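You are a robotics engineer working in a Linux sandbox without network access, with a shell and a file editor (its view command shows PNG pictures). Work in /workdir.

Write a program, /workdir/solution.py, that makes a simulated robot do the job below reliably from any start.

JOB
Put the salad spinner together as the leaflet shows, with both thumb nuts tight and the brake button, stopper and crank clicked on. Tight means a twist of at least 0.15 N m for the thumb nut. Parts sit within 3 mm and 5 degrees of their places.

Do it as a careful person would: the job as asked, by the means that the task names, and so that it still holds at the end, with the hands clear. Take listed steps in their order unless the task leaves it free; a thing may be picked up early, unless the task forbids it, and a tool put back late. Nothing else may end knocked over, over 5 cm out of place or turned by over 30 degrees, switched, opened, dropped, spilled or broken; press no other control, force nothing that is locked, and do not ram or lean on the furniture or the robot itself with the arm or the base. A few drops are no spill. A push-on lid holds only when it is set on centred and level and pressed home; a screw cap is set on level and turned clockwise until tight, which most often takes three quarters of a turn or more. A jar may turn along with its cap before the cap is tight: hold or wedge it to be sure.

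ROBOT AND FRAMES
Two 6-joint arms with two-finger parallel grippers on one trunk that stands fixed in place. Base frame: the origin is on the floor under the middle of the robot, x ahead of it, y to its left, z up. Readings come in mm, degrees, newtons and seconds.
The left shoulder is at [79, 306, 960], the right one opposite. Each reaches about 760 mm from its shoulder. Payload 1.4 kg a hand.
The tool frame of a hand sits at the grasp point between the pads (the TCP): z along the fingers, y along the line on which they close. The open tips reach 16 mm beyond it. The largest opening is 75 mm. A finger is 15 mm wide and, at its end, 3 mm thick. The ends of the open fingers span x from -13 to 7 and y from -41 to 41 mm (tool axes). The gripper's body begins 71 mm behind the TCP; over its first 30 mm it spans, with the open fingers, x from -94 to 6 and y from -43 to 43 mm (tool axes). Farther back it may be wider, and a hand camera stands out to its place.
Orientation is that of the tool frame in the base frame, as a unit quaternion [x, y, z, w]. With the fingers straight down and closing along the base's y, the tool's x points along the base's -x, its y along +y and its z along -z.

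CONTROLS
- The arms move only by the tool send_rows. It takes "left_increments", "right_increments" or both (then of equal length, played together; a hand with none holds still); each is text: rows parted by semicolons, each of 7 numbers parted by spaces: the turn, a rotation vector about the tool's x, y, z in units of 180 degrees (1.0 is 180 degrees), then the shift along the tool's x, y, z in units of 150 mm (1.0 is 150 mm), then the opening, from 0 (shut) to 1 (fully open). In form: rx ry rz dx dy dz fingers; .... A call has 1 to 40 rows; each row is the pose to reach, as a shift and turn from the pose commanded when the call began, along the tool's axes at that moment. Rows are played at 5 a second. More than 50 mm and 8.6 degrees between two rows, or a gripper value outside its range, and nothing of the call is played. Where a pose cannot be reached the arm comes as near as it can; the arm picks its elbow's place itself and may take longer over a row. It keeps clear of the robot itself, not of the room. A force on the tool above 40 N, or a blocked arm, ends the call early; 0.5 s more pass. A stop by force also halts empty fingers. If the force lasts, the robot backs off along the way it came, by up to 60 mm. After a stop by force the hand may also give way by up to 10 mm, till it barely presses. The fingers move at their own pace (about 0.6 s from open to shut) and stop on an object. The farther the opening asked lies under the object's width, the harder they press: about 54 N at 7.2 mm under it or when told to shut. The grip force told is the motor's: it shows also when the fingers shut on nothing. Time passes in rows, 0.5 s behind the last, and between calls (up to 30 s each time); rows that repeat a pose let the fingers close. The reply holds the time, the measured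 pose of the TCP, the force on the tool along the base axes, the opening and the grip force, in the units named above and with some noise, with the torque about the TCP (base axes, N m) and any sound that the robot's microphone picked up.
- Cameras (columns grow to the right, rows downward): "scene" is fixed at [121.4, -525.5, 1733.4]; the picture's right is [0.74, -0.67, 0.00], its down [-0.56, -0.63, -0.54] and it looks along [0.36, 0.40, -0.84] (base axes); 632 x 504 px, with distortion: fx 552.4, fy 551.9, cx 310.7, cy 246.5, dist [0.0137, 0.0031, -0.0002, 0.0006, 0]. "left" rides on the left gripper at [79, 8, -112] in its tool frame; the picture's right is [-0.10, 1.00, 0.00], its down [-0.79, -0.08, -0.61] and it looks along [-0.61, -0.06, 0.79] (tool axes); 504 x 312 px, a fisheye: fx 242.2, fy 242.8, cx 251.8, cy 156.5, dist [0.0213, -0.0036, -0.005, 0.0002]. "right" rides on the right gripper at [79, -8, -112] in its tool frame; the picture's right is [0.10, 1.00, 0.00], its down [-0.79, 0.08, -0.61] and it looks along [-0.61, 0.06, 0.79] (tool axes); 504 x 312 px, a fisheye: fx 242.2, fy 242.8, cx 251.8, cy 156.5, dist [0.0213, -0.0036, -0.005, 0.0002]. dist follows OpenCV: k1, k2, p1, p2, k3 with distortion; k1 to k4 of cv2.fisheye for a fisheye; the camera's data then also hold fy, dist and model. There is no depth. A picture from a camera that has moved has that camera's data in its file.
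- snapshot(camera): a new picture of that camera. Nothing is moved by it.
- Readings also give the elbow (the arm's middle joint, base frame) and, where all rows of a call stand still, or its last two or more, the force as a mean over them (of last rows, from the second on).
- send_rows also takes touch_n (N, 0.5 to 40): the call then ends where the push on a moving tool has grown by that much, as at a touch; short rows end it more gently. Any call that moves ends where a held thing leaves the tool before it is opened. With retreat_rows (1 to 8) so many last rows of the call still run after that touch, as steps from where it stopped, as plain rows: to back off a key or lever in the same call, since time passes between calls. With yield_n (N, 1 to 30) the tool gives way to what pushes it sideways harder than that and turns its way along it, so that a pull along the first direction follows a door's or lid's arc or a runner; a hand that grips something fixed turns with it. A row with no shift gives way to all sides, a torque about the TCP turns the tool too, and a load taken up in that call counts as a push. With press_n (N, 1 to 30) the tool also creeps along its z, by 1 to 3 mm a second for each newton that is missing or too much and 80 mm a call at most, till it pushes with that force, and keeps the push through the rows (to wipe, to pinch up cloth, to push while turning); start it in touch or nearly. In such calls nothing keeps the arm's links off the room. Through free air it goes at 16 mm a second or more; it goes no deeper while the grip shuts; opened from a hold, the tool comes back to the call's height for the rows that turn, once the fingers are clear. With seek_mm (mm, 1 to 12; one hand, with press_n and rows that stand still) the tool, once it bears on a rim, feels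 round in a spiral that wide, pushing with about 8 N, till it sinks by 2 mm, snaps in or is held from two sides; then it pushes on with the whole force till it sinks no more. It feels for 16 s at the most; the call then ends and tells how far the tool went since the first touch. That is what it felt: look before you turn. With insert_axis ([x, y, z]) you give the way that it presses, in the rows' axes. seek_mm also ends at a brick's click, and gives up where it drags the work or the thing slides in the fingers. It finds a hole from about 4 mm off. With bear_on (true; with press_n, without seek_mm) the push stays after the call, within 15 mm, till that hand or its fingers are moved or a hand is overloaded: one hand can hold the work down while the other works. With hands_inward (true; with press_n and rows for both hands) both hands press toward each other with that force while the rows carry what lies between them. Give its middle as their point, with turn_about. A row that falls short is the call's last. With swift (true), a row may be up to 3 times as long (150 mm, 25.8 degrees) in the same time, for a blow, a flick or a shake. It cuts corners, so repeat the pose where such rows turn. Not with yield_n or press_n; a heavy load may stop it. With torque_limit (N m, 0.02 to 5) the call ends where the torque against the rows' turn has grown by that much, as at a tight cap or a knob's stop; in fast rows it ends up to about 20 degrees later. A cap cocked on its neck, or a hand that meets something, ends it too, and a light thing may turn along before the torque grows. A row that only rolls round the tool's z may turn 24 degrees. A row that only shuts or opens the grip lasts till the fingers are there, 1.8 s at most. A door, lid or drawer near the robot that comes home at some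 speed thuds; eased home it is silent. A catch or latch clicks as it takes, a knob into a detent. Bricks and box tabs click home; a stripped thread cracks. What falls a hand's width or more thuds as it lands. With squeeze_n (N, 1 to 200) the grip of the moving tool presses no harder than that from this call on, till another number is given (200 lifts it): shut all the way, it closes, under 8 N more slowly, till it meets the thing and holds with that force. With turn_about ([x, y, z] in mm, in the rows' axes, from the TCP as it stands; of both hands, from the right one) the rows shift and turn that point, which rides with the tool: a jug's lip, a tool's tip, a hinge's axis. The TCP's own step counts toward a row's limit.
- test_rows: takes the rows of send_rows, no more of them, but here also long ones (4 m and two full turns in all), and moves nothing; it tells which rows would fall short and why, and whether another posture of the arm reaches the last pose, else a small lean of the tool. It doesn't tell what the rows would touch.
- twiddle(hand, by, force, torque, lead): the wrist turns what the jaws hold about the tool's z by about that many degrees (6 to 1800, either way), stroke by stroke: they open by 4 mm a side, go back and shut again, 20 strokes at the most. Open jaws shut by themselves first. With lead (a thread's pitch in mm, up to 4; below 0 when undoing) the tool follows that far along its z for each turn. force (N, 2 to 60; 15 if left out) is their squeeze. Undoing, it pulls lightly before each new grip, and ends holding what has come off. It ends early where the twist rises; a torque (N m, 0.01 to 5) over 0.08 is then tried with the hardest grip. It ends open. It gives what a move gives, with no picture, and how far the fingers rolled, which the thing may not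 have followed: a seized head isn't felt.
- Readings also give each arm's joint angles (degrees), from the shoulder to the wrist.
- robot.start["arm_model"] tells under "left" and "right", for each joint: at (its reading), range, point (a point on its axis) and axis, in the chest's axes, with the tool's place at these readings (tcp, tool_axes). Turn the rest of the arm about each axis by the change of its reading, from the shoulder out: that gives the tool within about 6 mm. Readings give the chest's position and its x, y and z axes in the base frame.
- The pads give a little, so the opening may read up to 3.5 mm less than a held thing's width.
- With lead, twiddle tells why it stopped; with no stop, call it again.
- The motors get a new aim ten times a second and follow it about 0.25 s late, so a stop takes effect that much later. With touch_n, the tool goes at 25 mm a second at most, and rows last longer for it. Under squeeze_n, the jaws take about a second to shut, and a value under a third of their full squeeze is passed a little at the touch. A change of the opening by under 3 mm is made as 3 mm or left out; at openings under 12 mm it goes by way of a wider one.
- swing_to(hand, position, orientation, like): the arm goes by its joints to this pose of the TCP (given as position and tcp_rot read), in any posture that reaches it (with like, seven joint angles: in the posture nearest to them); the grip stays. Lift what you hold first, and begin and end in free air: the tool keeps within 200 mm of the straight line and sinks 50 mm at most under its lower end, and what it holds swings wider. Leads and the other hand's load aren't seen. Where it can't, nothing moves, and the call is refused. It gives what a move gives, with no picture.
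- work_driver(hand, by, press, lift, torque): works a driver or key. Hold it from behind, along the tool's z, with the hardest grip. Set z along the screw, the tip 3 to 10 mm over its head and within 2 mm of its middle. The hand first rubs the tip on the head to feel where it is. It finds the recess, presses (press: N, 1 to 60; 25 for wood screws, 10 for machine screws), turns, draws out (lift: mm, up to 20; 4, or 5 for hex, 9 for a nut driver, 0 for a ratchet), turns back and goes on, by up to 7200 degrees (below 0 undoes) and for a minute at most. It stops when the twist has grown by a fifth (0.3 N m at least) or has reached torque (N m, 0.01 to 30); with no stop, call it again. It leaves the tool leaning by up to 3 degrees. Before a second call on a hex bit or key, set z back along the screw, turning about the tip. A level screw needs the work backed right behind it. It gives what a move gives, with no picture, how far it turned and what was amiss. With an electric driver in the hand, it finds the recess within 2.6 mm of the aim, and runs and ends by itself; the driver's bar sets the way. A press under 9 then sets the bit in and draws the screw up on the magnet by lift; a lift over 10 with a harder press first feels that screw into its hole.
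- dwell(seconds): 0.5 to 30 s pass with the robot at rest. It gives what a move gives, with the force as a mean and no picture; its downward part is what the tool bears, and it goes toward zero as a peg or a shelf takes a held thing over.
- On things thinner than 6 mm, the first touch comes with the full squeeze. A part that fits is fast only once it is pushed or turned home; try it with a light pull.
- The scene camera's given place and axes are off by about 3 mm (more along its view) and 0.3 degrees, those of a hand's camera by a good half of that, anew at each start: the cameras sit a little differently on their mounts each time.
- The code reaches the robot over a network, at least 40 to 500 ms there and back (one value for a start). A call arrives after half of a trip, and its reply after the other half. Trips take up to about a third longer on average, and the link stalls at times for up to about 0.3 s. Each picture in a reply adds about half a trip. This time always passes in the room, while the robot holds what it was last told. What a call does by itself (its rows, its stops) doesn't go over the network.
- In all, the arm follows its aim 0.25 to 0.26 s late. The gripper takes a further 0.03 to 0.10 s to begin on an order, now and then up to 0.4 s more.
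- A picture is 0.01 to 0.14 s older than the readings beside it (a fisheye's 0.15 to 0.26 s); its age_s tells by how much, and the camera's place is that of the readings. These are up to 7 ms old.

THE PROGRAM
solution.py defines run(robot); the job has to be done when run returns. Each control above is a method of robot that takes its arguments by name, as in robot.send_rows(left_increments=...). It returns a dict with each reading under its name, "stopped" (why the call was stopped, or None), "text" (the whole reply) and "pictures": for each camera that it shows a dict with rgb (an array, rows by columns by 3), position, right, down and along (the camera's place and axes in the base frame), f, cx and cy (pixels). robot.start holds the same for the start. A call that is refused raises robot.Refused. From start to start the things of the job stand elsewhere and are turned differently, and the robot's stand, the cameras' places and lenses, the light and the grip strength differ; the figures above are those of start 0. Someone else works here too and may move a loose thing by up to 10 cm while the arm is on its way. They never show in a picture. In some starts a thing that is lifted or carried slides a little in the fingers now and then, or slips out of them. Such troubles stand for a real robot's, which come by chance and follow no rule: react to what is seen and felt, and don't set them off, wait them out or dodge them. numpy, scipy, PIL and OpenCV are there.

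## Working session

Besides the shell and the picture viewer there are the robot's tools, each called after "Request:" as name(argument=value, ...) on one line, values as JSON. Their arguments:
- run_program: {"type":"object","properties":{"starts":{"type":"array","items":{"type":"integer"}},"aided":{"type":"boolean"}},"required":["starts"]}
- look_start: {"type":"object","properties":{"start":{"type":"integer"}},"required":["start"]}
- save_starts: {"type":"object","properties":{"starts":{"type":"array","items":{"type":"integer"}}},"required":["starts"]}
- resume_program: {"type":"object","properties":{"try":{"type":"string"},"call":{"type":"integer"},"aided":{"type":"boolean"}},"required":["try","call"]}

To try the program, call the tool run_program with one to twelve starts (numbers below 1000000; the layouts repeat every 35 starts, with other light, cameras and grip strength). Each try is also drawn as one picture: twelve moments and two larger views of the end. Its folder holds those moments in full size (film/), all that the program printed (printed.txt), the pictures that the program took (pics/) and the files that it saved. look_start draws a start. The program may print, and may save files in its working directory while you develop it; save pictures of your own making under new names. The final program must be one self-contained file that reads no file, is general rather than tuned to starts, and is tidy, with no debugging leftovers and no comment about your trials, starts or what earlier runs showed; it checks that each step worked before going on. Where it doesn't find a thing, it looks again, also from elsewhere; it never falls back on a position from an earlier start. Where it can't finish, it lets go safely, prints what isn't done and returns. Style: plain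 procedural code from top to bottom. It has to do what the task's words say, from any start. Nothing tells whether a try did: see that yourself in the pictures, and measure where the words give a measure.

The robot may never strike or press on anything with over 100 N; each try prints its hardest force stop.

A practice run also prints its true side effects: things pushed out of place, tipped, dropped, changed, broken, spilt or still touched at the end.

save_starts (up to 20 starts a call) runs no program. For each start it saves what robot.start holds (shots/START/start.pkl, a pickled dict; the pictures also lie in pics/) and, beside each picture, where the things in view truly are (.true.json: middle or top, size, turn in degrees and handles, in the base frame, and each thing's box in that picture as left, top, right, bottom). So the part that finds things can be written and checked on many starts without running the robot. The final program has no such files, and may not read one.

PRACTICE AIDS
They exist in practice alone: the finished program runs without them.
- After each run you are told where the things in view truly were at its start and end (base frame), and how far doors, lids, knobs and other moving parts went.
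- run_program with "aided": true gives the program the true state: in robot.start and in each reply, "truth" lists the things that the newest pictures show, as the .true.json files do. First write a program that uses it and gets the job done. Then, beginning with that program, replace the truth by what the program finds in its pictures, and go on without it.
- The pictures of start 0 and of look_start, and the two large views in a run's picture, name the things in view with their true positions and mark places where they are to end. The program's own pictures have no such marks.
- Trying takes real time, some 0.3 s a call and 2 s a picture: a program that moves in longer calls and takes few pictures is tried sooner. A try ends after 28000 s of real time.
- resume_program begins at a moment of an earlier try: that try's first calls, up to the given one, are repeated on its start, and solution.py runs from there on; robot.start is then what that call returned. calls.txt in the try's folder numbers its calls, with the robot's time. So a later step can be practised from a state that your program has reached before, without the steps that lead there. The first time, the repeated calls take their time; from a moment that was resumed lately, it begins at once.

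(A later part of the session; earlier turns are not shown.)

```bash
cd /workdir/dev; cat m.py v.py g.py
```

```text
# ---------------------------------------------------------------- moving the arms

FRICTION = np.array([0.35, 1.45, 1.0, 0.7, 0.6, 0.6])
STIFFNESS = np.radians([80.0, 80.0, 80.0, 10.0, 10.0, 10.0])
SHAKE, WRIST = FRICTION * [1, 1, 1, -1, 1, -1], np.array([0, 0, 0, 1, 1, 1])
CRUISE = TABLE + 185.0
HAND_CORNERS = [(x, side * y, z) for side in (-1, 1) for x, y, z in ((10, 62, -71), (-94, 62, -71), (110, 35, -88), (110, 35, -130))]

# An arm's errors: six joint offsets, the shift and turn of its camera, the shoulder's give, and the shift of its
# TCP in a middle posture, where the offsets act by these levers.
ERROR_SPREAD = np.r_[1.0, 1.0, 1.2, [2.7] * 3, [1.6] * 3, [0.2] * 3, 0.05, [2.5] * 3]
LEVERS = jacobian("left", solve_joints("left", pose([400, 300, 850], DOWN)))[:3]
ARMS = {}


class Trouble(Exception):
    """A step went otherwise than planned."""


def new_arm():
    return {"errors": np.zeros(16), "calibrated": False, "sag": np.array([0, 0.17, 0.17, 0, 0, 0]), "command": None,
            "stopped": False, "opening": 1.0, "reply": None, "heard": "", "held": None}


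def joint_errors(errors, q):
    load = 8.4 * np.sin(np.radians(q[..., 1:2])) + 3.5 * np.sin(np.radians(q[..., 1:2] + q[..., 2:3] + 76)) - 6.0
    return errors[:6] + (0.06 + errors[12]) * load * np.eye(6)[1]


def true_tool(hand, q, errors=None):
    errors = ARMS[hand]["errors"] if errors is None else errors
    return shifted(forward(hand, q + joint_errors(errors, q)), errors[13:] - LEVERS @ errors[:6])


def readings_at(hand, T):
    """The joint readings that truly put the TCP at a pose, or at each of an array of poses; NaN near a joint's limit."""
    errors = ARMS[hand]["errors"]
    q = solve_joints(hand, shifted(T, LEVERS @ errors[:6] - errors[13:]))
    q = q - joint_errors(errors, q)
    return np.where(np.all((q > JOINT_LOW + 2) & (q < JOINT_HIGH - 2) & (q[..., 2:3] > -66), -1, keepdims=True), q, np.nan)


def joints_for(hand, T):
    """The joint readings for a pose of the TCP, or None if it is out of reach or near the robot's own body."""
    q = readings_at(hand, T)
    if np.isnan(q[0]) or (T[0, 3] < 240 and T[2, 3] < 880):
        return None
    corners = apply(forward(hand, q), HAND_CORNERS)
    if np.any((corners[:, 0] < 172) & (corners[:, 2] < 860)) or np.hypot(*(corners - ARM_BASE[hand])[:, :2].T).min() < 85:
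        return None
    return q


def read_joints(hand):
    """The joint readings, refined by the finer reading of the TCP's position."""
    reply = ARMS[hand]["reply"]
    q = joints_of(reply, hand)
    levers = jacobian(hand, q)[:3]
    return q + levers.T @ np.linalg.solve(levers @ levers.T + 10 * np.eye(3), reply[hand + "_position"] - forward(hand, q)[:3, 3])


def aim(hand):
    return true_tool(hand, ARMS[hand]["command"])


def rows_text(steps, opening):
    return "; ".join(" ".join("%.7f" % v for v in (*turn_vector(D[:3, :3]) / 180, *D[:3, 3] / 150, opening)) for D in steps)


def play(robot, hand, rows):
    """Runs the arm through rows of joint angles."""
    arm = ARMS[hand]
    fine = [arm["command"]]
    for q in rows:
        step = difference(forward(hand, q), forward(hand, fine[-1]))
        count = int(max(np.linalg.norm(step[:3]) / 49, np.linalg.norm(step[3:]) / 8.4)) + 1
        fine += list(np.linspace(fine[-1], q, count + 1)[1:])
    for first in range(1, len(fine), 40):
        origin, batch = inverse(forward(hand, arm["command"])), fine[first:first + 40]
        text = rows_text([origin @ forward(hand, q) for q in batch], arm["opening"])
        arm["reply"] = robot.send_rows(**{hand + "_increments": text})
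        arm["command"] = batch[-1]
        arm["heard"] += str(arm["reply"].get("heard") or "")
        robot.note(cmd=arm["command"], hand=hand)  #D
        if arm["reply"]["stopped"] or "out of reach" in arm["reply"]["text"]:
            arm["command"], arm["stopped"] = read_joints(hand), True
            raise Trouble("the %s arm was stopped: %s" % (hand, arm["reply"]["stopped"] or "out of reach"))


def swing(robot, hand, q):
    """Goes to joint angles from any commanded pose."""
    T = forward(hand, q)
    ARMS[hand]["reply"] = reply = robot.swing_to(hand=hand, position=T[:3, 3].tolist(),
                                                 orientation=Rotation.from_matrix(T[:3, :3]).as_quat().tolist())
    ARMS[hand]["command"], ARMS[hand]["stopped"] = q, bool(reply["stopped"])
    if reply["stopped"]:
        ARMS[hand]["command"] = read_joints(hand)
        raise Trouble("the %s arm was stopped: %s" % (hand, reply["stopped"]))


def straight(hand, A, B):
    """Joint angles along the straight way from one pose of the TCP to another."""
    step = difference(B, A)
    count = int(max(np.linalg.norm(step[:3]) / 15, np.linalg.norm(step[3:]) / 5)) + 1
    way = [joints_for(hand, nudged(A, step * (k + 1) / count)) for k in range(count)]
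    if way[-1] is None:
        raise Trouble("the %s arm can't reach its aim" % hand)
    return [q for q in way if q is not None]


def paced(hand, way, pace=32.0):
    """Rows along a way of joint angles that starts at the commanded ones, easing in and out."""
    way = np.array([ARMS[hand]["command"]] + list(way))
    steps = [difference(forward(hand, b), forward(hand, a)) for a, b in zip(way, way[1:])]
    marks = np.cumsum([0] + [1e-6 + max(np.linalg.norm(s[:3]), 5 * np.linalg.norm(s[3:])) / pace for s in steps])
    count = int(marks[-1]) + 3
    speed = np.minimum(np.minimum(np.arange(1, count + 1), np.arange(count, 0, -1)), 3)
    return [np.array([np.interp(s, marks, angles) for angles in way.T]) for s in np.cumsum(speed) / speed.sum() * marks[-1]]


def raised(hand, T, height):
    """T brought up to a height, and toward the arm's base as far as the reach there asks for."""
    T = shifted(T, UP * max(0.0, height - T[2, 3]))
    inward = rot("z", bearing(ARM_BASE[hand] - T[:3, 3]))[:, 0]
    return next((P for P in (shifted(T, inward * pull) for pull in range(0, 120, 8)) if joints_for(hand, P) is not None), T)


def way_over(hand, T, height):
    """Up to a height, across, and down to T."""
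    here = aim(hand)
    up, over = raised(hand, here, height), raised(hand, T, height)
    rise = straight(hand, here, up) if up[2, 3] > here[2, 3] else [ARMS[hand]["command"]]
    return rise + list(np.linspace(rise[-1], straight(hand, over, over)[0], 9)[1:]) + straight(hand, over, T)


def leading(hand, rows):
    """The rows with each joint led by its friction, so that the arm doesn't trail them."""
    steps = np.diff([ARMS[hand]["command"]] + rows, axis=0)
    lead, led = np.zeros(6), []
    for q, step in zip(rows, steps):
        lead = np.clip(lead + 4 * step, -0.85 * FRICTION, 0.85 * FRICTION)
        led.append(q + lead)
    return led + led[-1:] + rows[-1:]


def settling(q, joints=1, size=1.6, count=12):
    """Rows that shake the joints ever less about q, so that friction leaves them close to it."""
    sizes = np.linspace(size, 0.7, count) * (-1) ** np.arange(count)
    return [q + SHAKE * joints * sizes[0] / 2] + [q + SHAKE * joints * size for size in np.repeat(sizes, 2)[1:]] + [q]


def travel(robot, hand, T, height=CRUISE):
    play(robot, hand, leading(hand, paced(hand, way_over(hand, T, height))))


def move(robot, hand, T, pace=20.0):
    play(robot, hand, leading(hand, paced(hand, straight(hand, aim(hand), T), pace)))


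def arrive(robot, hand, goal, tolerance=1.3):
    """Settles the arm on joint angles that it is near to."""
    arm = ARMS[hand]
    for _ in range(3):
        play(robot, hand, settling(goal - arm["sag"], size=1.5, count=10))
        miss = read_joints(hand) - goal
        arm["sag"] = arm["sag"] + miss * [0.3, 0.6, 0.6, 0.3, 0.3, 0.3]
        print('    arrive',(jacobian(hand, goal)[:3] @ miss).round(1))  #D
        if np.linalg.norm(jacobian(hand, goal)[:3] @ miss * [1, 1, 0.7]) < tolerance:
            break


def finger_gap(hand):
    return ARMS[hand]["reply"][hand + "_finger_gap"]


def set_fingers(robot, hand, width, rows=4):
    ARMS[hand]["opening"] = min(1.0, width / 75.0)
    play(robot, hand, [ARMS[hand]["command"]] * rows)


def lift(robot, hand, height, pace=10.0):
    move(robot, hand, raised(hand, aim(hand), aim(hand)[2, 3] + height), pace)


def rest_pose(hand):
    return pose([270.0, ARM_BASE[hand][1] * 1.25, TABLE + 250], DOWN)


# ---------------------------------------------------------------- looking

def camera_mount(side):
    u, _, vt = np.linalg.svd([[side * 0.0975, -0.7868, -0.6094], [0.9952, side * 0.077, side * 0.06], [0, -0.6123, 0.7906]])
    return pose([79.0, -7.9 * side, -112.3], u @ vt)


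MOUNT = {"left": camera_mount(-1), "right": camera_mount(1)}


def true_mount(hand, errors=None):
    return nudged(np.eye(4), (ARMS[hand]["errors"] if errors is None else errors)[6:12]) @ MOUNT[hand]


def pose_view(view):
    """Sets the view's camera and the gripper in front of it by what is known of the arm's errors."""
    hand = view["side"]
    view["tool"] = true_tool(hand, view["joints"])
    view["camera"] = view["tool"] @ true_mount(hand)
    tool = inverse(true_mount(hand))
    view["hand"] = [(FINGERS[s], tool @ pose([0, s * view["gap"] / 2, 0])) for s in (-1, 1)] + [(PALM, tool)]
    return view


def look(robot, hand):
    picture = robot.snapshot(camera=hand)["pictures"][hand]
    joints = solve_joints(hand, camera_pose(picture) @ inverse(MOUNT[hand]))
    return pose_view({"picture": picture, "image": balanced(picture["rgb"]), "side": hand, "gap": finger_gap(hand),
                      "joints": read_joints(hand) if np.isnan(joints).any() else joints})


def pixel_lines(view):
    """For each pixel: its sight line in the base's axes, and whether the gripper leaves it free."""
    if "free" not in view:
        height, width = view["image"].shape[:2]
        view["lines"] = sight_lines(view["picture"], np.stack(np.meshgrid(np.arange(width), np.arange(height)), -1))
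        coarse = view["lines"][1::3, 1::3]
        hidden = (first_hits(view["hand"], coarse.reshape(-1, 3))[2] >= 0).reshape(coarse.shape[:2])
        hidden = cv2.resize(ndimage.binary_dilation(hidden).astype(np.uint8), (width, height), interpolation=cv2.INTER_NEAREST)
        view["free"] = (hidden == 0) & (view["lines"][..., 2] > 0.5)
    return view["lines"] @ view["camera"][:3, :3].T, view["free"]


def colour_map(view, colour):
    if colour not in view:
        values = grey_specks(view["image"]) if colour == "wire" else likeness(colour, cv2.GaussianBlur(view["image"], (0, 0), 0.8))
        view[colour] = (values * pixel_lines(view)[1]).astype(np.float32)
    return view[colour]


def map_at(view, values, points):
    """A map of the picture, read at points of the room; zero outside the picture."""
    pixels = project(view["picture"], apply(inverse(view["camera"]), points))
    return ndimage.map_coordinates(values, [pixels[..., 1], pixels[..., 0]], order=1)


def patches(view, colour, height):
    """Patches of a colour: where each would lie at that height, and its area as the camera faces it."""
    lines, _ = pixel_lines(view)
    mask = (colour_map(view, colour) > 0.5) & (lines[..., 2] < -0.3)
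    labels, count = ndimage.label(mask)
    reach = (height - view["camera"][2, 3]) / lines[mask][:, 2]
    points, areas = view["camera"][:3, 3] + reach[:, None] * lines[mask], (reach / view["picture"]["f"]) ** 2
    total = np.bincount(labels[mask], areas, count + 1)[1:]
    middles = np.column_stack([np.bincount(labels[mask], areas * points[:, k], count + 1)[1:] for k in range(3)])
    return list(zip(middles / np.maximum(total, 1e-9)[:, None], total))


def hiding(view, name):
    """The other things that may hide the named one, with their poses in the camera's axes."""
    eye, held = inverse(view["camera"]), ARMS[view["side"]]["held"]
    inside = name in THINGS and "bowl" in THINGS and apart(THINGS[name], THINGS["bowl"]) < 80
    others = [(FORK if other == "bowl" and inside else PARTS[other]["bulk"], eye @ T) for other, T in THINGS.items()
              if other != name]
    return others + ([(PARTS[held["name"]]["bulk"], eye @ view["tool"] @ held["place"])] if held else [])


def sighting(view, name, guess, spread, reaches=(10, 6, 3, 2, 2)):
    """Fits one thing near a guess: its pose, the covariance of that, and how well the picture bears it out."""
    eye = inverse(view["camera"])
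    x, covariance, quality, key = fit(view, PARTS[name]["solids"], lambda x: eye @ nudged(guess, x), spread, reaches, hiding(view, name))
    if len(key) >= 12 and key.mean() < 0.55:
        quality = 0.0
    return {"pose": nudged(guess, x), "covariance": covariance, "quality": quality, "key": key.sum(), "view": view, "name": name}


def leeway(view, name, shift):
    """How far a fit may take a thing from its guess."""
    if not ARMS[view["side"]]["calibrated"]:
        return [25, 25, 20, 5, 5, 12 if PARTS[name]["marker"] else 0.01]
    return [shift, shift] + ([4.0, 1.0, 1.0] if name in LARGE else [0.01] * 3) + [8 if PARTS[name]["marker"] else 0.01]


def turned_guesses(view, name, point):
    """The likeliest poses of a thing whose patch of colour lies at point."""
    model = PARTS[name]
    if not model["marker"]:
        return [pose(point - model["seed"])]
    colour, spots = model["marker"]
    slack = np.linspace(-16, 16, 9) * (name in LARGE) * (0.5 if name == "bowl" and ARMS[view["side"]]["calibrated"] else 1)
    shifts = np.array([(x, y, 0) for x in slack for y in slack])
    turns = np.arange(0, 360, 4)
    points = np.array([(spots - model["seed"]) @ rot("z", turn).T for turn in turns])[:, None] + shifts[None, :, None] + point
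    scores = map_at(view, colour_map(view, colour), points).mean(2)
    beside = round(600 / np.linalg.norm(spots - model["seed"], axis=1).mean())
    scores -= 0.4 * (np.roll(scores, beside, 0) + np.roll(scores, -beside, 0))
    scores *= 1 - np.linalg.norm(shifts, axis=1) / 80
    best = scores.max(1)
    peaks = np.flatnonzero((best == ndimage.maximum_filter1d(best, 11, mode="wrap")) & (best > max(0.3, 0.6 * best.max())))
    return [pose(point + shifts[scores[k].argmax()], rot("z", turns[k])) @ pose(-model["seed"])
            for k in sorted(peaks, key=lambda k: -best[k])[:3]]


def stands_free(name, point):
    """Whether a thing could stand at point: on the table or a tray, and not where another thing is."""
    others = [other for other in THINGS if other != name and not (name in ASSEMBLY and other in ASSEMBLY)]
    return (170 < point[0] < 800 and (not GROUND or name in LARGE or ground_at("known", point))
            and all(math.dist(point[:2], apply(THINGS[other], PARTS[other]["seed"])[:2]) > PARTS[other]["radius"] for other in others))


def search_picture(view, name):
    """All sightings of a thing that a picture offers, the best first."""
    model, eye, found = PARTS[name], view["camera"][:3, 3], []
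    levels = [THINGS[name][2, 3]] * 2 if name in ASSEMBLY[1:] else model["levels"]
    for point, area in patches(view, model["colour"], levels[0] + model["seed"][2]):
        if GROUND and not ground_at("tray", point):
            point = point + (point - eye) * (levels[1] - levels[0]) / (point - eye)[2]
        if 0.35 < area / model["area"] < 2.0 and math.dist(point, eye) < (560 if name in LARGE else 420) and stands_free(name, point):
            for guess in turned_guesses(view, name, point):
                seen = sighting(view, name, guess, leeway(view, name, 12), (20, 14, 9, 5, 3, 2, 2) if name in LARGE else (6, 4, 3, 2, 2))
                if seen["quality"] > 0.6 and (name != "bowl" or seen["key"] >= 12):
                    found.append(seen)
    return sorted(found, key=lambda seen: -seen["quality"])


def marker_shows(seen):
    if not PARTS[seen["name"]]["marker"] or seen["name"] in ASSEMBLY:
        return True
    colour, spots = PARTS[seen["name"]]["marker"]
    return map_at(seen["view"], colour_map(seen["view"], colour), apply(seen["pose"], spots)).mean() > 0.3


def sight(view, name, shift=6.0):
    """A sighting of a thing: where it was, else anywhere in the picture. None where it doesn't show."""
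    found = []
    if name in THINGS:
        reaches = (10, 6, 3, 2, 2) if ARMS[view["side"]]["calibrated"] else (20, 14, 9, 5, 3, 2, 2)
        found.append(sighting(view, name, THINGS[name], leeway(view, name, shift), reaches))
        if found[0]["quality"] > (0.65 if name in LARGE else 0.5) and marker_shows(found[0]):
            return found[0]
    found += search_picture(view, name)
    return max((seen for seen in found if seen["quality"] > 0.6), key=lambda seen: seen["quality"], default=None)


# ---------------------------------------------------------------- finding the arms' errors

def placed(seen, errors=None):
    """Where a sighting puts its thing, given the arm's errors."""
    hand = seen["view"]["side"]
    return true_tool(hand, seen["view"]["joints"], errors) @ true_mount(hand, errors) @ seen["in camera"]


def spells_of_rest(sightings, jump):
    """Groups the sightings of each thing; a new group begins where the thing seems to have been moved."""
    groups = []
    for name in sorted({seen["name"] for seen in sightings}):
        last = None
        for seen in [seen for seen in sightings if seen["name"] == name]:
            point = placed(seen)[:2, 3]
            if last is None or np.linalg.norm(point - last) > jump:
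                groups.append([])
            groups[-1].append(seen)
            last = point
    return groups


def calibrate(sightings):
    """Finds the errors of both arms from sightings of large things that stand level at known heights."""
    for jump, scale in ((math.inf, 8.0), (40.0, 5.0), (14.0, 3.0), (10.0, 3.0)):
        groups = spells_of_rest(sightings, jump)
        errors = np.r_[ARMS["left"]["errors"], ARMS["right"]["errors"], np.zeros(3 * len(groups))]
        firmness = np.r_[ERROR_SPREAD, ERROR_SPREAD, np.full(3 * len(groups), 100.0)] ** -2
        information, gradient = np.diag(firmness), firmness * errors
        for k, group in enumerate(groups):
            name, poses = group[0]["name"], [placed(seen) for seen in group]
            THINGS[name] = upright(pose(np.median([T[:3, 3] for T in poses], 0), np.median([T[:3, :3] for T in poses], 0)),
                                   PARTS[name]["levels"][0])
            for seen, T in zip(group, poses):
                hand, kept = seen["view"]["side"], 6 if PARTS[name]["marker"] else 5
                noise = seen["covariance"] + np.diag([0.7, 0.7, 0.7, 0.15, 0.15, 0.15]) ** 2
                whiten = np.linalg.inv(np.linalg.cholesky(noise[:kept, :kept]))
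                slopes, first = np.zeros((6, len(errors))), 0 if hand == "left" else 16
                slopes[:, first:first + 16] = np.column_stack(
                    [difference(placed(seen, ARMS[hand]["errors"] + 0.01 * unit), T) / 0.01 for unit in np.eye(16)])
                slopes[[0, 1, 5], 32 + 3 * k + np.arange(3)] = -1
                error, slopes = whiten @ difference(T, THINGS[name])[:kept], whiten @ slopes[:kept]
                seen["misfit"] = np.linalg.norm(error)
                trust = 1 / (1 + (seen["misfit"] / scale) ** 2)
                information, gradient = information + trust * slopes.T @ slopes, gradient + trust * slopes.T @ error
        errors = errors - np.linalg.solve(information, gradient)
        ARMS["left"]["errors"], ARMS["right"]["errors"] = errors[:16], errors[16:32]


# ---------------------------------------------------------------- choosing poses

def surface_points(corners, spacing):
    """Points along all lines between the corners of a convex piece that lie on its surface."""
    corners = np.array(corners, float)
    pairs = {tuple(sorted((face[k], face[k - 1]))) for face in ConvexHull(corners).simplices for k in range(3)}
    return np.vstack([np.linspace(corners[a], corners[b], int(np.linalg.norm(corners[a] - corners[b]) / spacing) + 2) for a, b in pairs])


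FINGER_POINTS = np.vstack([
    surface_points([(7, 0, 16), (7, 3, 16), (-4, 0, 16), (-4, 3, 16), (9, 0, -4), (9, 7, -4), (-24, 0, -4), (-24, 5, -4)], 5),
    surface_points([(9, 0, -4), (9, 7, -4), (-24, 0, -4), (10, 24, -53), (10, 24, -70), (-94, 0, -70), (-94, 12, -70)], 12)])
BODY_POINTS = np.vstack([surface_points([(x, y, z) for x in (-94, 10) for y in (-46, 46) for z in (-71, -130)], 15),
                         surface_points([(x, y, z) for x in (10, 105) for y in (-30, 30) for z in (-92, -135)], 15)])


def clearance(T, width, ignored=()):
    """How far the hand at T, opened so wide, stays from all known things; its upper parts count as 8 mm nearer."""
    finger = FINGER_POINTS + (0, width / 2, 0)
    points = np.vstack([finger, finger * (1, -1, 1), BODY_POINTS])
    margins = np.clip(-points[:, 2] / 6, 0, 8)
    points = apply(T, points)
    least = min(30.0, (points[:, 2] - margins)[margins > 0].min() - TRAY)
    for name, place in THINGS.items():
        if name not in ignored:
            local = apply(inverse(place), points)
            for piece in PARTS[name]["bulk"]:
                near = np.all((local > piece["corners"].min(0) - 38) & (local < piece["corners"].max(0) + 38), 1)
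                if near.any():
                    least = min(least, ((local[near] @ piece["normals"].T - piece["offsets"]).max(1) - margins[near]).min())
    return least


def strain(hand, T):
    """For a pose or an array of poses: a cost that grows as the arm nears its limits, and is infinite beyond them."""
    q = readings_at(hand, T)
    room = np.minimum(q - JOINT_LOW, JOINT_HIGH - q)
    cost = (np.maximum(0, -35 - q[..., 2]) / 10) ** 2 + np.sum((np.maximum(0, 20 - room) / 8) ** 2, -1)
    return np.nan_to_num(cost + (q[..., 4] / 40) ** 2 + (q[..., 5] / 90) ** 2, nan=math.inf)


def in_plain_view(eye, point, ignored):
    line = (point - eye) / np.linalg.norm(point - eye)
    scene = [(PARTS[name]["bulk"], shifted(T, -eye)) for name, T in THINGS.items() if name not in ignored]
    return first_hits(scene, line[None])[0][0] > np.linalg.norm(point - eye) - 25


def viewpoint(hand, point, turn=0.0, tilt=10.0, distance=220.0, ignored=()):
    """A pose of the hand that shows point above the fingers: turned so far from the arm's own way, if it can be."""
    ahead, poses, costs = bearing(point - ARM_BASE[hand]), [], []
    for more_turn in (0, -15, 15, -30, 30, -50, 50, -75, 75):
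        for lean in range(-10, 45, 10):
            axes = hand_axes(ahead + turn + more_turn, lean)
            for rise in (15, 21, 27):
                for farther in (0, 30, 60, 100, 150):
                    poses.append(pose(point - axes @ (rot("y", -rise) @ UP * (distance + farther) + MOUNT[hand][:3, 3]), axes))
                    costs.append((more_turn / 15) ** 2 + ((lean - tilt) / 12) ** 2 + ((rise - 19) / 6) ** 2 + (farther / 35) ** 2)
    for k in np.argsort(costs + strain(hand, np.array(poses)) / 2):
        T = poses[k]
        if T[0, 3] > 190 and T[2, 3] > TABLE + 55 and joints_for(hand, T) is not None:
            if clearance(T, 75) > 18 and in_plain_view((T @ MOUNT[hand])[:3, 3], point, ignored):
                return T
    raise Trouble("the %s hand finds no place to look from" % hand)


def other_hand(hand):
    return "left" if hand == "right" else "right"


def park(robot, hand):
    if np.linalg.norm((aim(hand) - rest_pose(hand))[:3, 3]) > 40:
        travel(robot, hand, rest_pose(hand))


def go(robot, hand, T):
    """Travels to T by the lowest way that is clear, with the other hand out of the way."""
    park(robot, other_hand(hand))
    height = CRUISE
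    if ARMS[hand]["held"] is None:
        width, least = 75 * ARMS[hand]["opening"], min(aim(hand)[2, 3], T[2, 3])
        needed = min(15.0, clearance(aim(hand), width) - 1, clearance(T, width) - 1)
        height = next((level for level in np.arange(least, CRUISE, 35.0)
                       if all(clearance(true_tool(hand, q), width) > needed for q in way_over(hand, T, level))), CRUISE)
    travel(robot, hand, T, height)
```

```bash
cd /workdir/dev; cat h.py j1.py
```

```text
# ---------------------------------------------------------------- handling

def grip(point, width, turns=None, slack=22.0, lean=0.0, cost=0.0):
    """The fingertips go down to point, either side of a part so wide; turns lists the headings that suit it."""
    return {"point": np.array(point, float), "width": width, "turns": turns, "slack": slack, "lean": lean, "cost": cost}


GRIPS = {
    "bowl": [grip(rot("z", way) @ (83.5, 0, 74), 3, [way + 90 * side], 26, 10 * side) for way in range(-60, 241, 20) for side in (-1, 1)],
    "basket": [grip((0, 0, 55), 21)],
    "lid": [grip(WELL + (3,), 21.6)],
    "pinion": [grip((0, 0, 2.5), 21, range(30, 360, 60))],
    "idler gear": [grip((0, 0, 2.5), 19)],
    "drive gear": [grip((0, 0, 16), 8.4)],
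    "cover": [grip((x, 0, 5), 55.6, (0, 180)) for x in (20, 35, 50)]
    + [grip((-12, 44 * side, 1.5), 19.8, [-90 * side], cost=8.0) for side in (-1, 1)],
    "first nut": [grip((0, 0, 18), 24.3)],
    "second nut": [grip((0, 0, 18), 24.3)],
    "spring": [grip((0, 0, 15), 12)],
    "button": [grip((0, 0, 9), 28, slack=16)],
    "stopper": [grip((0, 0, 10), 21.4, slack=18)],
    "crank": [grip((0, 0, 3), 52.4, slack=13)],
}


def headroom(name):
    """How far a part is taken straight up or down."""
    return 90.0 if name == "basket" else 50.0


def grip_pose(point, axes):
    tips = np.array([[7.0, 0.0, 16.0], [-4.0, 0.0, 16.0]]) @ axes[2]
    return pose(point - np.r_[10 * axes[:2, 2], tips.min()], axes)


def reach_cost(hand, name, T):
    return strain(hand, T) + strain(hand, shifted(T, UP * headroom(name))) / 2


def crowding(hand, T, width, ignored):
    return math.inf if joints_for(hand, T) is None else max(0.0, 7 - clearance(T, width, ignored)) ** 2 / 2


def grip_options(hand, name):
    """The ways for a hand to take a part where it stands: their costs, their grips and the TCP's poses on the part."""
    T, options = THINGS[name], []
    for choice in GRIPS[name]:
        point = apply(T, choice["point"])
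        free = bearing(point - ARM_BASE[hand]) + np.arange(-90, 91, 15)
        for heading in free if choice["turns"] is None else bearing(T[:3, 0]) + np.array(choice["turns"]):
            for tilt in (-8, 0, 8, 16, 24, 32, 40):
                tool = grip_pose(point, hand_axes(heading, tilt, choice["lean"]))
                cost = choice["cost"] + (tilt / 16) ** 2 + reach_cost(hand, name, tool)
                if cost < 40:
                    options.append((cost + crowding(hand, tool, choice["width"] + choice["slack"] - 6, [name]), choice, inverse(T) @ tool))
    return [option for option in options if option[0] < 60]


def carry_costs(hand, name, options, goals):
    """The cost of each of an array of goals with each way to grip."""
    holds = np.array([option[2] for option in options]).reshape(-1, 4, 4)
    return [option[0] for option in options] + reach_cost(hand, name, goals[..., None, :, :] @ holds)


def plan_carry(name, goals, extra=0.0):
    """The best hand, grip and goal for a part; extra is a further cost of each goal."""
    best = {"cost": math.inf}
    for hand in ARMS:
        options = grip_options(hand, name)
        bounds = carry_costs(hand, name, options, goals) + np.reshape(extra, (-1, 1))
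        for k, option in zip(*np.unravel_index(np.argsort(bounds, None)[:300], bounds.shape)):
            if bounds[k, option] >= best["cost"]:
                break
            _, choice, hold = options[option]
            cost = bounds[k, option] + crowding(hand, goals[k] @ hold, choice["width"] + 8, [name, "bowl", "basket", "lid"])
            if cost < best["cost"] and (name != "bowl" or bowl_way(hand, THINGS[name], goals[k], hold)):
                best = {"cost": cost, "hand": hand, "grip": choice, "hold": hold, "goal": goals[k]}
    if best["cost"] == math.inf:
        raise Trouble("neither hand can take the %s to its place" % name)
    print('plan',name,best['hand'],'cost %.1f'%best['cost'],'grip',best['grip']['point'],'q',joints_for(best['hand'],THINGS[name]@best['hold']).round(),joints_for(best['hand'],best['goal']@best['hold']).round(),'tilt %.0f'%np.degrees(np.arccos(-best['hold'][2,2])))  #D
    return best


def bowl_way(hand, start, goal, hold):
    """Joint angles that take the lifted bowl straight to goal, turning it about its middle; None if there are none."""
    step = difference(goal, start)
    for turn in (step[5], step[5] - math.copysign(360, step[5])):
        way = [joints_for(hand, shifted(nudged(start, share * np.r_[step[:5], turn]), UP * headroom("bowl")) @ hold)
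               for share in np.linspace(0, 1, 16)]
        if all(q is not None for q in way) and np.abs(np.diff(way, axis=0)).max() < 40:
            return way
    return None


def held_pose(hand):
    return true_tool(hand, read_joints(hand)) @ ARMS[hand]["held"]["place"]


def in_grip(hand):
    return abs(finger_gap(hand) - ARMS[hand]["held"]["width"]) < 5


def see_held(view):
    """Measures how the part sits in the hand."""
    held = ARMS[view["side"]]["held"]
    name, guess, eye = held["name"], view["tool"] @ held["place"], view["camera"]
    if not in_grip(view["side"]):
        raise Trouble("the %s isn't in the grip" % name)
    line = guess[:3, 3] - eye[:3, 3]
    across = np.cross(line, UP) / np.linalg.norm(np.cross(line, UP))
    ways = np.column_stack([across, np.cross(across, line) / np.linalg.norm(line), line / np.linalg.norm(line)])
    spread = [2, 2, 2 if name in LARGE else 0.01, 1.5, 1.5, 4 if PARTS[name]["marker"] else 0.01]
    x, _, quality, _ = fit(view, PARTS[name]["solids"], lambda x: inverse(eye) @ nudged(guess, np.r_[ways @ x[:3], x[3:]]),
                           spread, (6, 4, 3, 2, 2), [])
    if quality > 0.4:
        held["place"] = inverse(view["tool"]) @ nudged(guess, np.r_[ways @ x[:3], x[3:]])
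    print('  held',name,'q%.2f'%quality,x.round(1),'gap',finger_gap(view['side']),error(name,view['tool']@held['place']))  #D


def pick(robot, name, plan):
    hand, choice, planned = plan["hand"], plan["grip"], THINGS[name]
    arm = ARMS[hand]
    arm["opening"] = min(1.0, (choice["width"] + choice["slack"]) / 75)
    for height in (50, 25):
        go(robot, hand, shifted(THINGS[name] @ plan["hold"], UP * height))
        seen = sight(look(robot, hand), name)
        if seen:
            print('  pick look',name,'q%.2f'%seen['quality'],difference(seen['pose'],THINGS[name]).round(1),error(name,seen['pose']))  #D
            note_place(name, seen["pose"])
        if seen is None or apart(THINGS[name], planned) > 15:
            raise Trouble("the %s isn't where it was" % name)
    T = THINGS[name] @ plan["hold"]
    move(robot, hand, T, 8.0)
    print('  landed',(T[:3,:3].T@difference(true_tool(hand,read_joints(hand)),T)[:3]).round(1))  #D
    arrive(robot, hand, straight(hand, T, T)[0])
    set_fingers(robot, hand, 0, 6)
    origin = THINGS.pop(name)
    arm["held"] = {"name": name, "place": inverse(true_tool(hand, read_joints(hand))) @ origin, "width": choice["width"], "origin": origin}
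    if not in_grip(hand):
        raise Trouble("the grip on the %s is wrong" % name)
    lift(robot, hand, headroom(name), 8.0)
    see_held(look(robot, hand))


def pushing(hand, q, force):
    """The aim that makes the arm, resting at q, push down with that force."""
    return q - np.degrees(jacobian(hand, q)[2]) / 1000 * force / STIFFNESS


def relax(robot, hand):
    play(robot, hand, [read_joints(hand) - ARMS[hand]["sag"]] * 3)


def release(robot, hand):
    arm = ARMS[hand]
    relax(robot, hand)
    name = arm["held"]["name"]
    THINGS[name], arm["held"] = upright(held_pose(hand)), None
    set_fingers(robot, hand, max(finger_gap(hand), 10) + 12)
    lift(robot, hand, 45)


def press(robot, hand, goal, force, sink=0.0, count=6):
    """Takes the held part so much farther down toward goal and pushes there, shaking off the joints' friction.

    Returns how far above goal the part ends.
    """
    arm = ARMS[hand]
    T = shifted(goal, UP * (held_pose(hand)[2, 3] - goal[2, 3] - sink)) @ inverse(arm["held"]["place"])
    last = pushing(hand, straight(hand, T, T)[0] - arm["sag"], force)
    shares = np.minimum(1.0, np.arange(1, 2 * count + 1) / count)
    shakes = np.repeat(np.linspace(1.3, 0.9, count) * (-1) ** np.arange(count), 2)
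    play(robot, hand, [arm["command"] + share * (last - arm["command"]) + shake * SHAKE
                       for share, shake in zip(shares, shakes)] + [last] * 2)
    print('    press',force,'%.1f'%sink,difference(held_pose(hand),goal).round(1),'F',arm['reply'][hand+'_force'],arm['heard'])  #D
    return held_pose(hand)[2, 3] - goal[2, 3]


def line_up(robot, hand, goal, height=7.0):
    """Brings the held part to where a turn of the shoulder alone lowers it on to goal; returns that turn."""
    arm = ARMS[hand]
    place = arm["held"]["place"]
    T = goal @ inverse(place)
    q = straight(hand, T, T)[0]
    q[1] += height / jacobian(hand, q)[2, 1]
    move(robot, hand, true_tool(hand, q), 12.0)
    arrive(robot, hand, q, 2.5)
    for attempt in range(4):
        now = read_joints(hand)
        here = true_tool(hand, now) @ place
        levers = np.column_stack([difference(true_tool(hand, now + 0.01 * unit) @ place, here) / 0.01 for unit in np.eye(6)])
        miss = difference(goal, here)
        step = np.linalg.solve(levers[np.ix_([0, 1, 2, 5], [1, 3, 4, 5])], miss[[0, 1, 2, 5]])
        off = miss[:2] - levers[:2, 1] * miss[2] / levers[2, 1]
        print('    off',off.round(2),miss[2:].round(1))  #D
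        if np.linalg.norm(off) < 0.7 + 0.15 * attempt or attempt == 3:
            return miss[2] / levers[2, 1]
        play(robot, hand, settling(np.r_[arm["command"][:3], now[3:] + step[1:]], WRIST, 1.4, 8))


def lower(robot, hand, goal, entry):
    turn = line_up(robot, hand, shifted(goal, UP * entry))
    q = np.r_[ARMS[hand]["command"][:1], read_joints(hand)[1], ARMS[hand]["command"][2:]]
    play(robot, hand, [q + [0, lead, 0, 0, 0, 0] for lead in np.linspace(1.0, turn + FRICTION[1] + 0.6, 10)])
    print('  lowered',difference(held_pose(hand),goal).round(1),ARMS[hand]['reply'][hand+'_force'])  #D


def push_down(robot, hand, goal, forces):
    """Works the held part down toward goal, with the next of the forces whenever it sticks. Returns its height over goal."""
    height = held_pose(hand)[2, 3] - goal[2, 3]
    for force in forces:
        last = math.inf
        while last - height > 1.5 and height > -6:
            last, height = height, press(robot, hand, goal, force, np.clip(height, 0, 4) if force < 3 else 0.0)
    return height


def set_down(robot, hand, goal):
    """Stands the held part on the table or a tray."""
    T = goal @ inverse(ARMS[hand]["held"]["place"])
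    go(robot, hand, shifted(T, UP * headroom(ARMS[hand]["held"]["name"])))
    move(robot, hand, shifted(T, UP * 8), 8.0)
    push_down(robot, hand, goal, (0, 2))
    release(robot, hand)


# ---------------------------------------------------------------- the survey

SIDE = {"left": ("cover", "basket", "drive gear", "idler gear", "pinion"),
        "right": ("lid", "crank", "button", "stopper", "first nut", "second nut", "spring")}


def outlooks(hand):
    """Poses high over the table that between them show all of it on this hand's side."""
    poses = []
    for inward, radius, height, tilt in ((0, 310, 260, 5), (38, 380, 250, 10), (33, 520, 230, 30), (0, 450, 230, 20),
                                         (0, 230, 220, -10), (50, 290, 210, -10), (-28, 350, 230, 10)):
        heading = -inward * np.sign(ARM_BASE[hand][1])
        point = np.r_[ARM_BASE[hand][:2], TABLE + height] + radius * rot("z", heading)[:, 0]
        poses.append(raised(hand, pose(point, hand_axes(heading, tilt)), 0))
    return poses


def note_large_things(view, sightings):
    """Adds what a picture shows of the large things to the sightings, and calibrates the arms by them."""
    for name in ["bowl"] + [name for name in SIDE[view["side"]] if name in LARGE]:
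        seen = sight(view, name)
        if seen and np.sqrt(np.diag(seen["covariance"])[:5]).max() < 3 and (name != "basket" or seen["quality"] > 0.8):
            seen["in camera"] = inverse(view["camera"]) @ seen["pose"]
            sightings.append(seen)
        elif seen and name not in THINGS:
            THINGS[name] = upright(seen["pose"], PARTS[name]["levels"][0])
    if sightings:
        calibrate(sightings)


def survey_side(robot, hand, sightings):
    """Finds the large things on one side and learns the arm's errors by looking at them from several ways."""
    views, main = [], SIDE[hand][0]
    for T in outlooks(hand):
        if len(views) < 3 or main not in THINGS or "bowl" not in THINGS:
            travel(robot, hand, T)
            views.append(look(robot, hand))
            note_large_things(views[-1], sightings)
    if main not in THINGS or "bowl" not in THINGS:
        raise Trouble("the %s or the bowl wasn't found" % main)
    side = np.sign(ARM_BASE[hand][1])
    for name, turn, tilt, distance in (("bowl", 0, 10, 300), ("bowl", 50, 0, 280), ("bowl", -40, 25, 260), (main, -55, 0, 250),
                                       (main, 0, 30, 200), (main, 55, 10, 220), (main, 0, -10, 260)):
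        point = apply(THINGS[name], PARTS[name]["seed"]) + UP * (30 if name == "bowl" else 0)
        T = viewpoint(hand, point, turn * side, tilt, distance, [name])
        travel(robot, hand, raised(hand, T, TABLE + 140), TABLE + 140)
        views.append(look(robot, hand))
        note_large_things(views[-1], sightings)
    ARMS[hand]["calibrated"] = True
    park(robot, hand)
    return views


def map_ground(views):
    """Tells bare table from the trays, and both from all else, by their tints."""
    tints = []
    for view in views:
        eye = view["camera"][:3, 3]
        distance = np.linalg.norm(GRID - eye, axis=2)
        shown = (map_at(view, pixel_lines(view)[1].astype(float), GRID) > 0.9) & (distance < 520)
        scene = [(PARTS[name]["bulk"], shifted(T, -eye)) for name, T in THINGS.items()]
        shown[shown] = first_hits(scene, ((GRID - eye) / distance[..., None])[shown])[2] < 0
        red, green, blue = cv2.split(np.log(cv2.GaussianBlur(view["image"], (0, 0), 1) + 8))
        tints.append(np.ma.masked_array([map_at(view, tint, GRID) for tint in (red + blue - 2 * green, red - blue)], [~shown] * 2))
    tints = np.ma.median(np.ma.array(tints), axis=0)
    from_bowl = np.linalg.norm((GRID - THINGS["bowl"][:3, 3])[..., :2], axis=2)
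    purple, warm = (tints - np.ma.median(tints[:, from_bowl < 130], axis=1)[:, None, None]).filled(9.0)
    table = ndimage.median_filter((np.abs(purple) < 0.06) & (np.abs(warm) < 0.2) | (from_bowl < 90), 5)
    tray = ndimage.binary_opening((np.abs(purple - 0.14) < 0.08) & (np.abs(warm - 0.05) < 0.2), np.ones((3, 3)))
    gap, nearest = ndimage.distance_transform_edt(~(ndimage.binary_opening(table, np.ones((3, 3))) | tray), 5.0, return_indices=True)
    GROUND.update(tray=tray[tuple(nearest)], known=ndimage.binary_fill_holes(gap < 18), room=ndimage.distance_transform_edt(table, 5.0))


def likely_places(views, name):
    """The poses at which the views show a thing, those with the most to bear them out first."""
    found = [seen for view in views for seen in search_picture(view, name)]
    support = [seen["quality"] + sum(other["quality"] - 0.5 for other in found if apart(other["pose"], seen["pose"]) < 12) for seen in found]
    places = []
    for k in np.argsort(support)[::-1]:
        if all(apart(found[k]["pose"], T) > 12 for T in places):
            places.append(found[k]["pose"])
            if name=='spring': print('  candidate %.2f'%support[k],found[k]['pose'][:3,3].round(),error(name,found[k]['pose']))  #D
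    return places


def close_look(robot, name, turn=0.0, tilt=10.0, distance=220.0, hand=None):
    """Looks at a thing from nearby and notes where it is. Returns how far that is from where it was, or None if it doesn't show."""
    point = apply(THINGS[name], (0, -20, 60) if name == "bowl" else PARTS[name]["seed"])
    hand = hand or ("left" if point[1] > 0 else "right")
    go(robot, hand, viewpoint(hand, point, turn, tilt, distance, [name, "basket"] if name == "bowl" else [name]))
    seen = sight(look(robot, hand), name)
    print('  look',name,hand,seen and ('q%.2f'%seen['quality'],difference(seen['pose'],THINGS[name]).round(1),error(name,seen['pose'])))  #D
    if seen is None:
        return None
    shift = apart(seen["pose"], THINGS[name])
    note_place(name, seen["pose"])
    return shift


def confirm(robot, name, T):
    """Whether looks from two sides agree that the thing stands at T."""
    THINGS[name] = upright(T)
    for turn, tilt, most in ((-25, 15, 15), (25, 15, 5)):
        shift = close_look(robot, name, turn, tilt, 260 if name in LARGE else 190)
        if shift is None or shift > most:
            del THINGS[name]
            return False
    return True


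def seek(robot, name):
    """Looks all over the table for a thing."""
    last = THINGS.pop(name, None)
    for hand in sorted(ARMS, key=lambda hand: name not in SIDE[hand]):
        for T in outlooks(hand):
            go(robot, hand, T)
            if any(confirm(robot, name, place) for place in likely_places([look(robot, hand)], name)[:3]):
                if last is not None and not PARTS[name]["marker"]:
                    THINGS[name] = pose(THINGS[name][:3, 3], last[:3, :3])
                return
    raise Trouble("the %s wasn't found" % name)


def locate(robot, name, hand=None):
    """Makes sure where a thing is now."""
    if name not in THINGS:
        return seek(robot, name)
    for turn, tilt, distance in ((0, 10, 220), (40, 10, 280), (-40, 20, 260), (0, 5, 320), (20, 25, 220)):
        shift = close_look(robot, name, turn, tilt, distance + 20 * (name == "bowl"), hand)
        if shift is not None and shift < 10:
            return None
    if name in ASSEMBLY and len(ASSEMBLY) > 1:
        raise Trouble("the %s doesn't show" % name)
    return seek(robot, name)


def survey(robot):
    """Calibrates both arms, maps the table and finds the parts."""
    for hand in ("left", "right"):
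        ARMS[hand] = dict(new_arm(), reply=robot.start)
    for hand in ARMS:
        swing(robot, hand, joints_for(hand, rest_pose(hand)))
    sightings = []
    views = survey_side(robot, "right", sightings) + survey_side(robot, "left", sightings)
    map_ground([pose_view(view) for view in views])
    for hand, names in SIDE.items():
        for name in names:
            if name not in THINGS:
                places = likely_places([view for view in views if view["side"] == hand or name == "spring"], name)
                if name == "spring":
                    any(confirm(robot, name, place) for place in places[:5])
                elif places:
                    THINGS[name] = upright(places[0])
    for name in SIDE["left"] + SIDE["right"]:
        if name not in THINGS:
            seek(robot, name)
    # The parts with hexagons lie square to the cover on their tray.
    for name in ("basket", "pinion", "drive gear"):
        THINGS[name] = pose(THINGS[name][:3, 3], THINGS["cover"][:3, :3])
```

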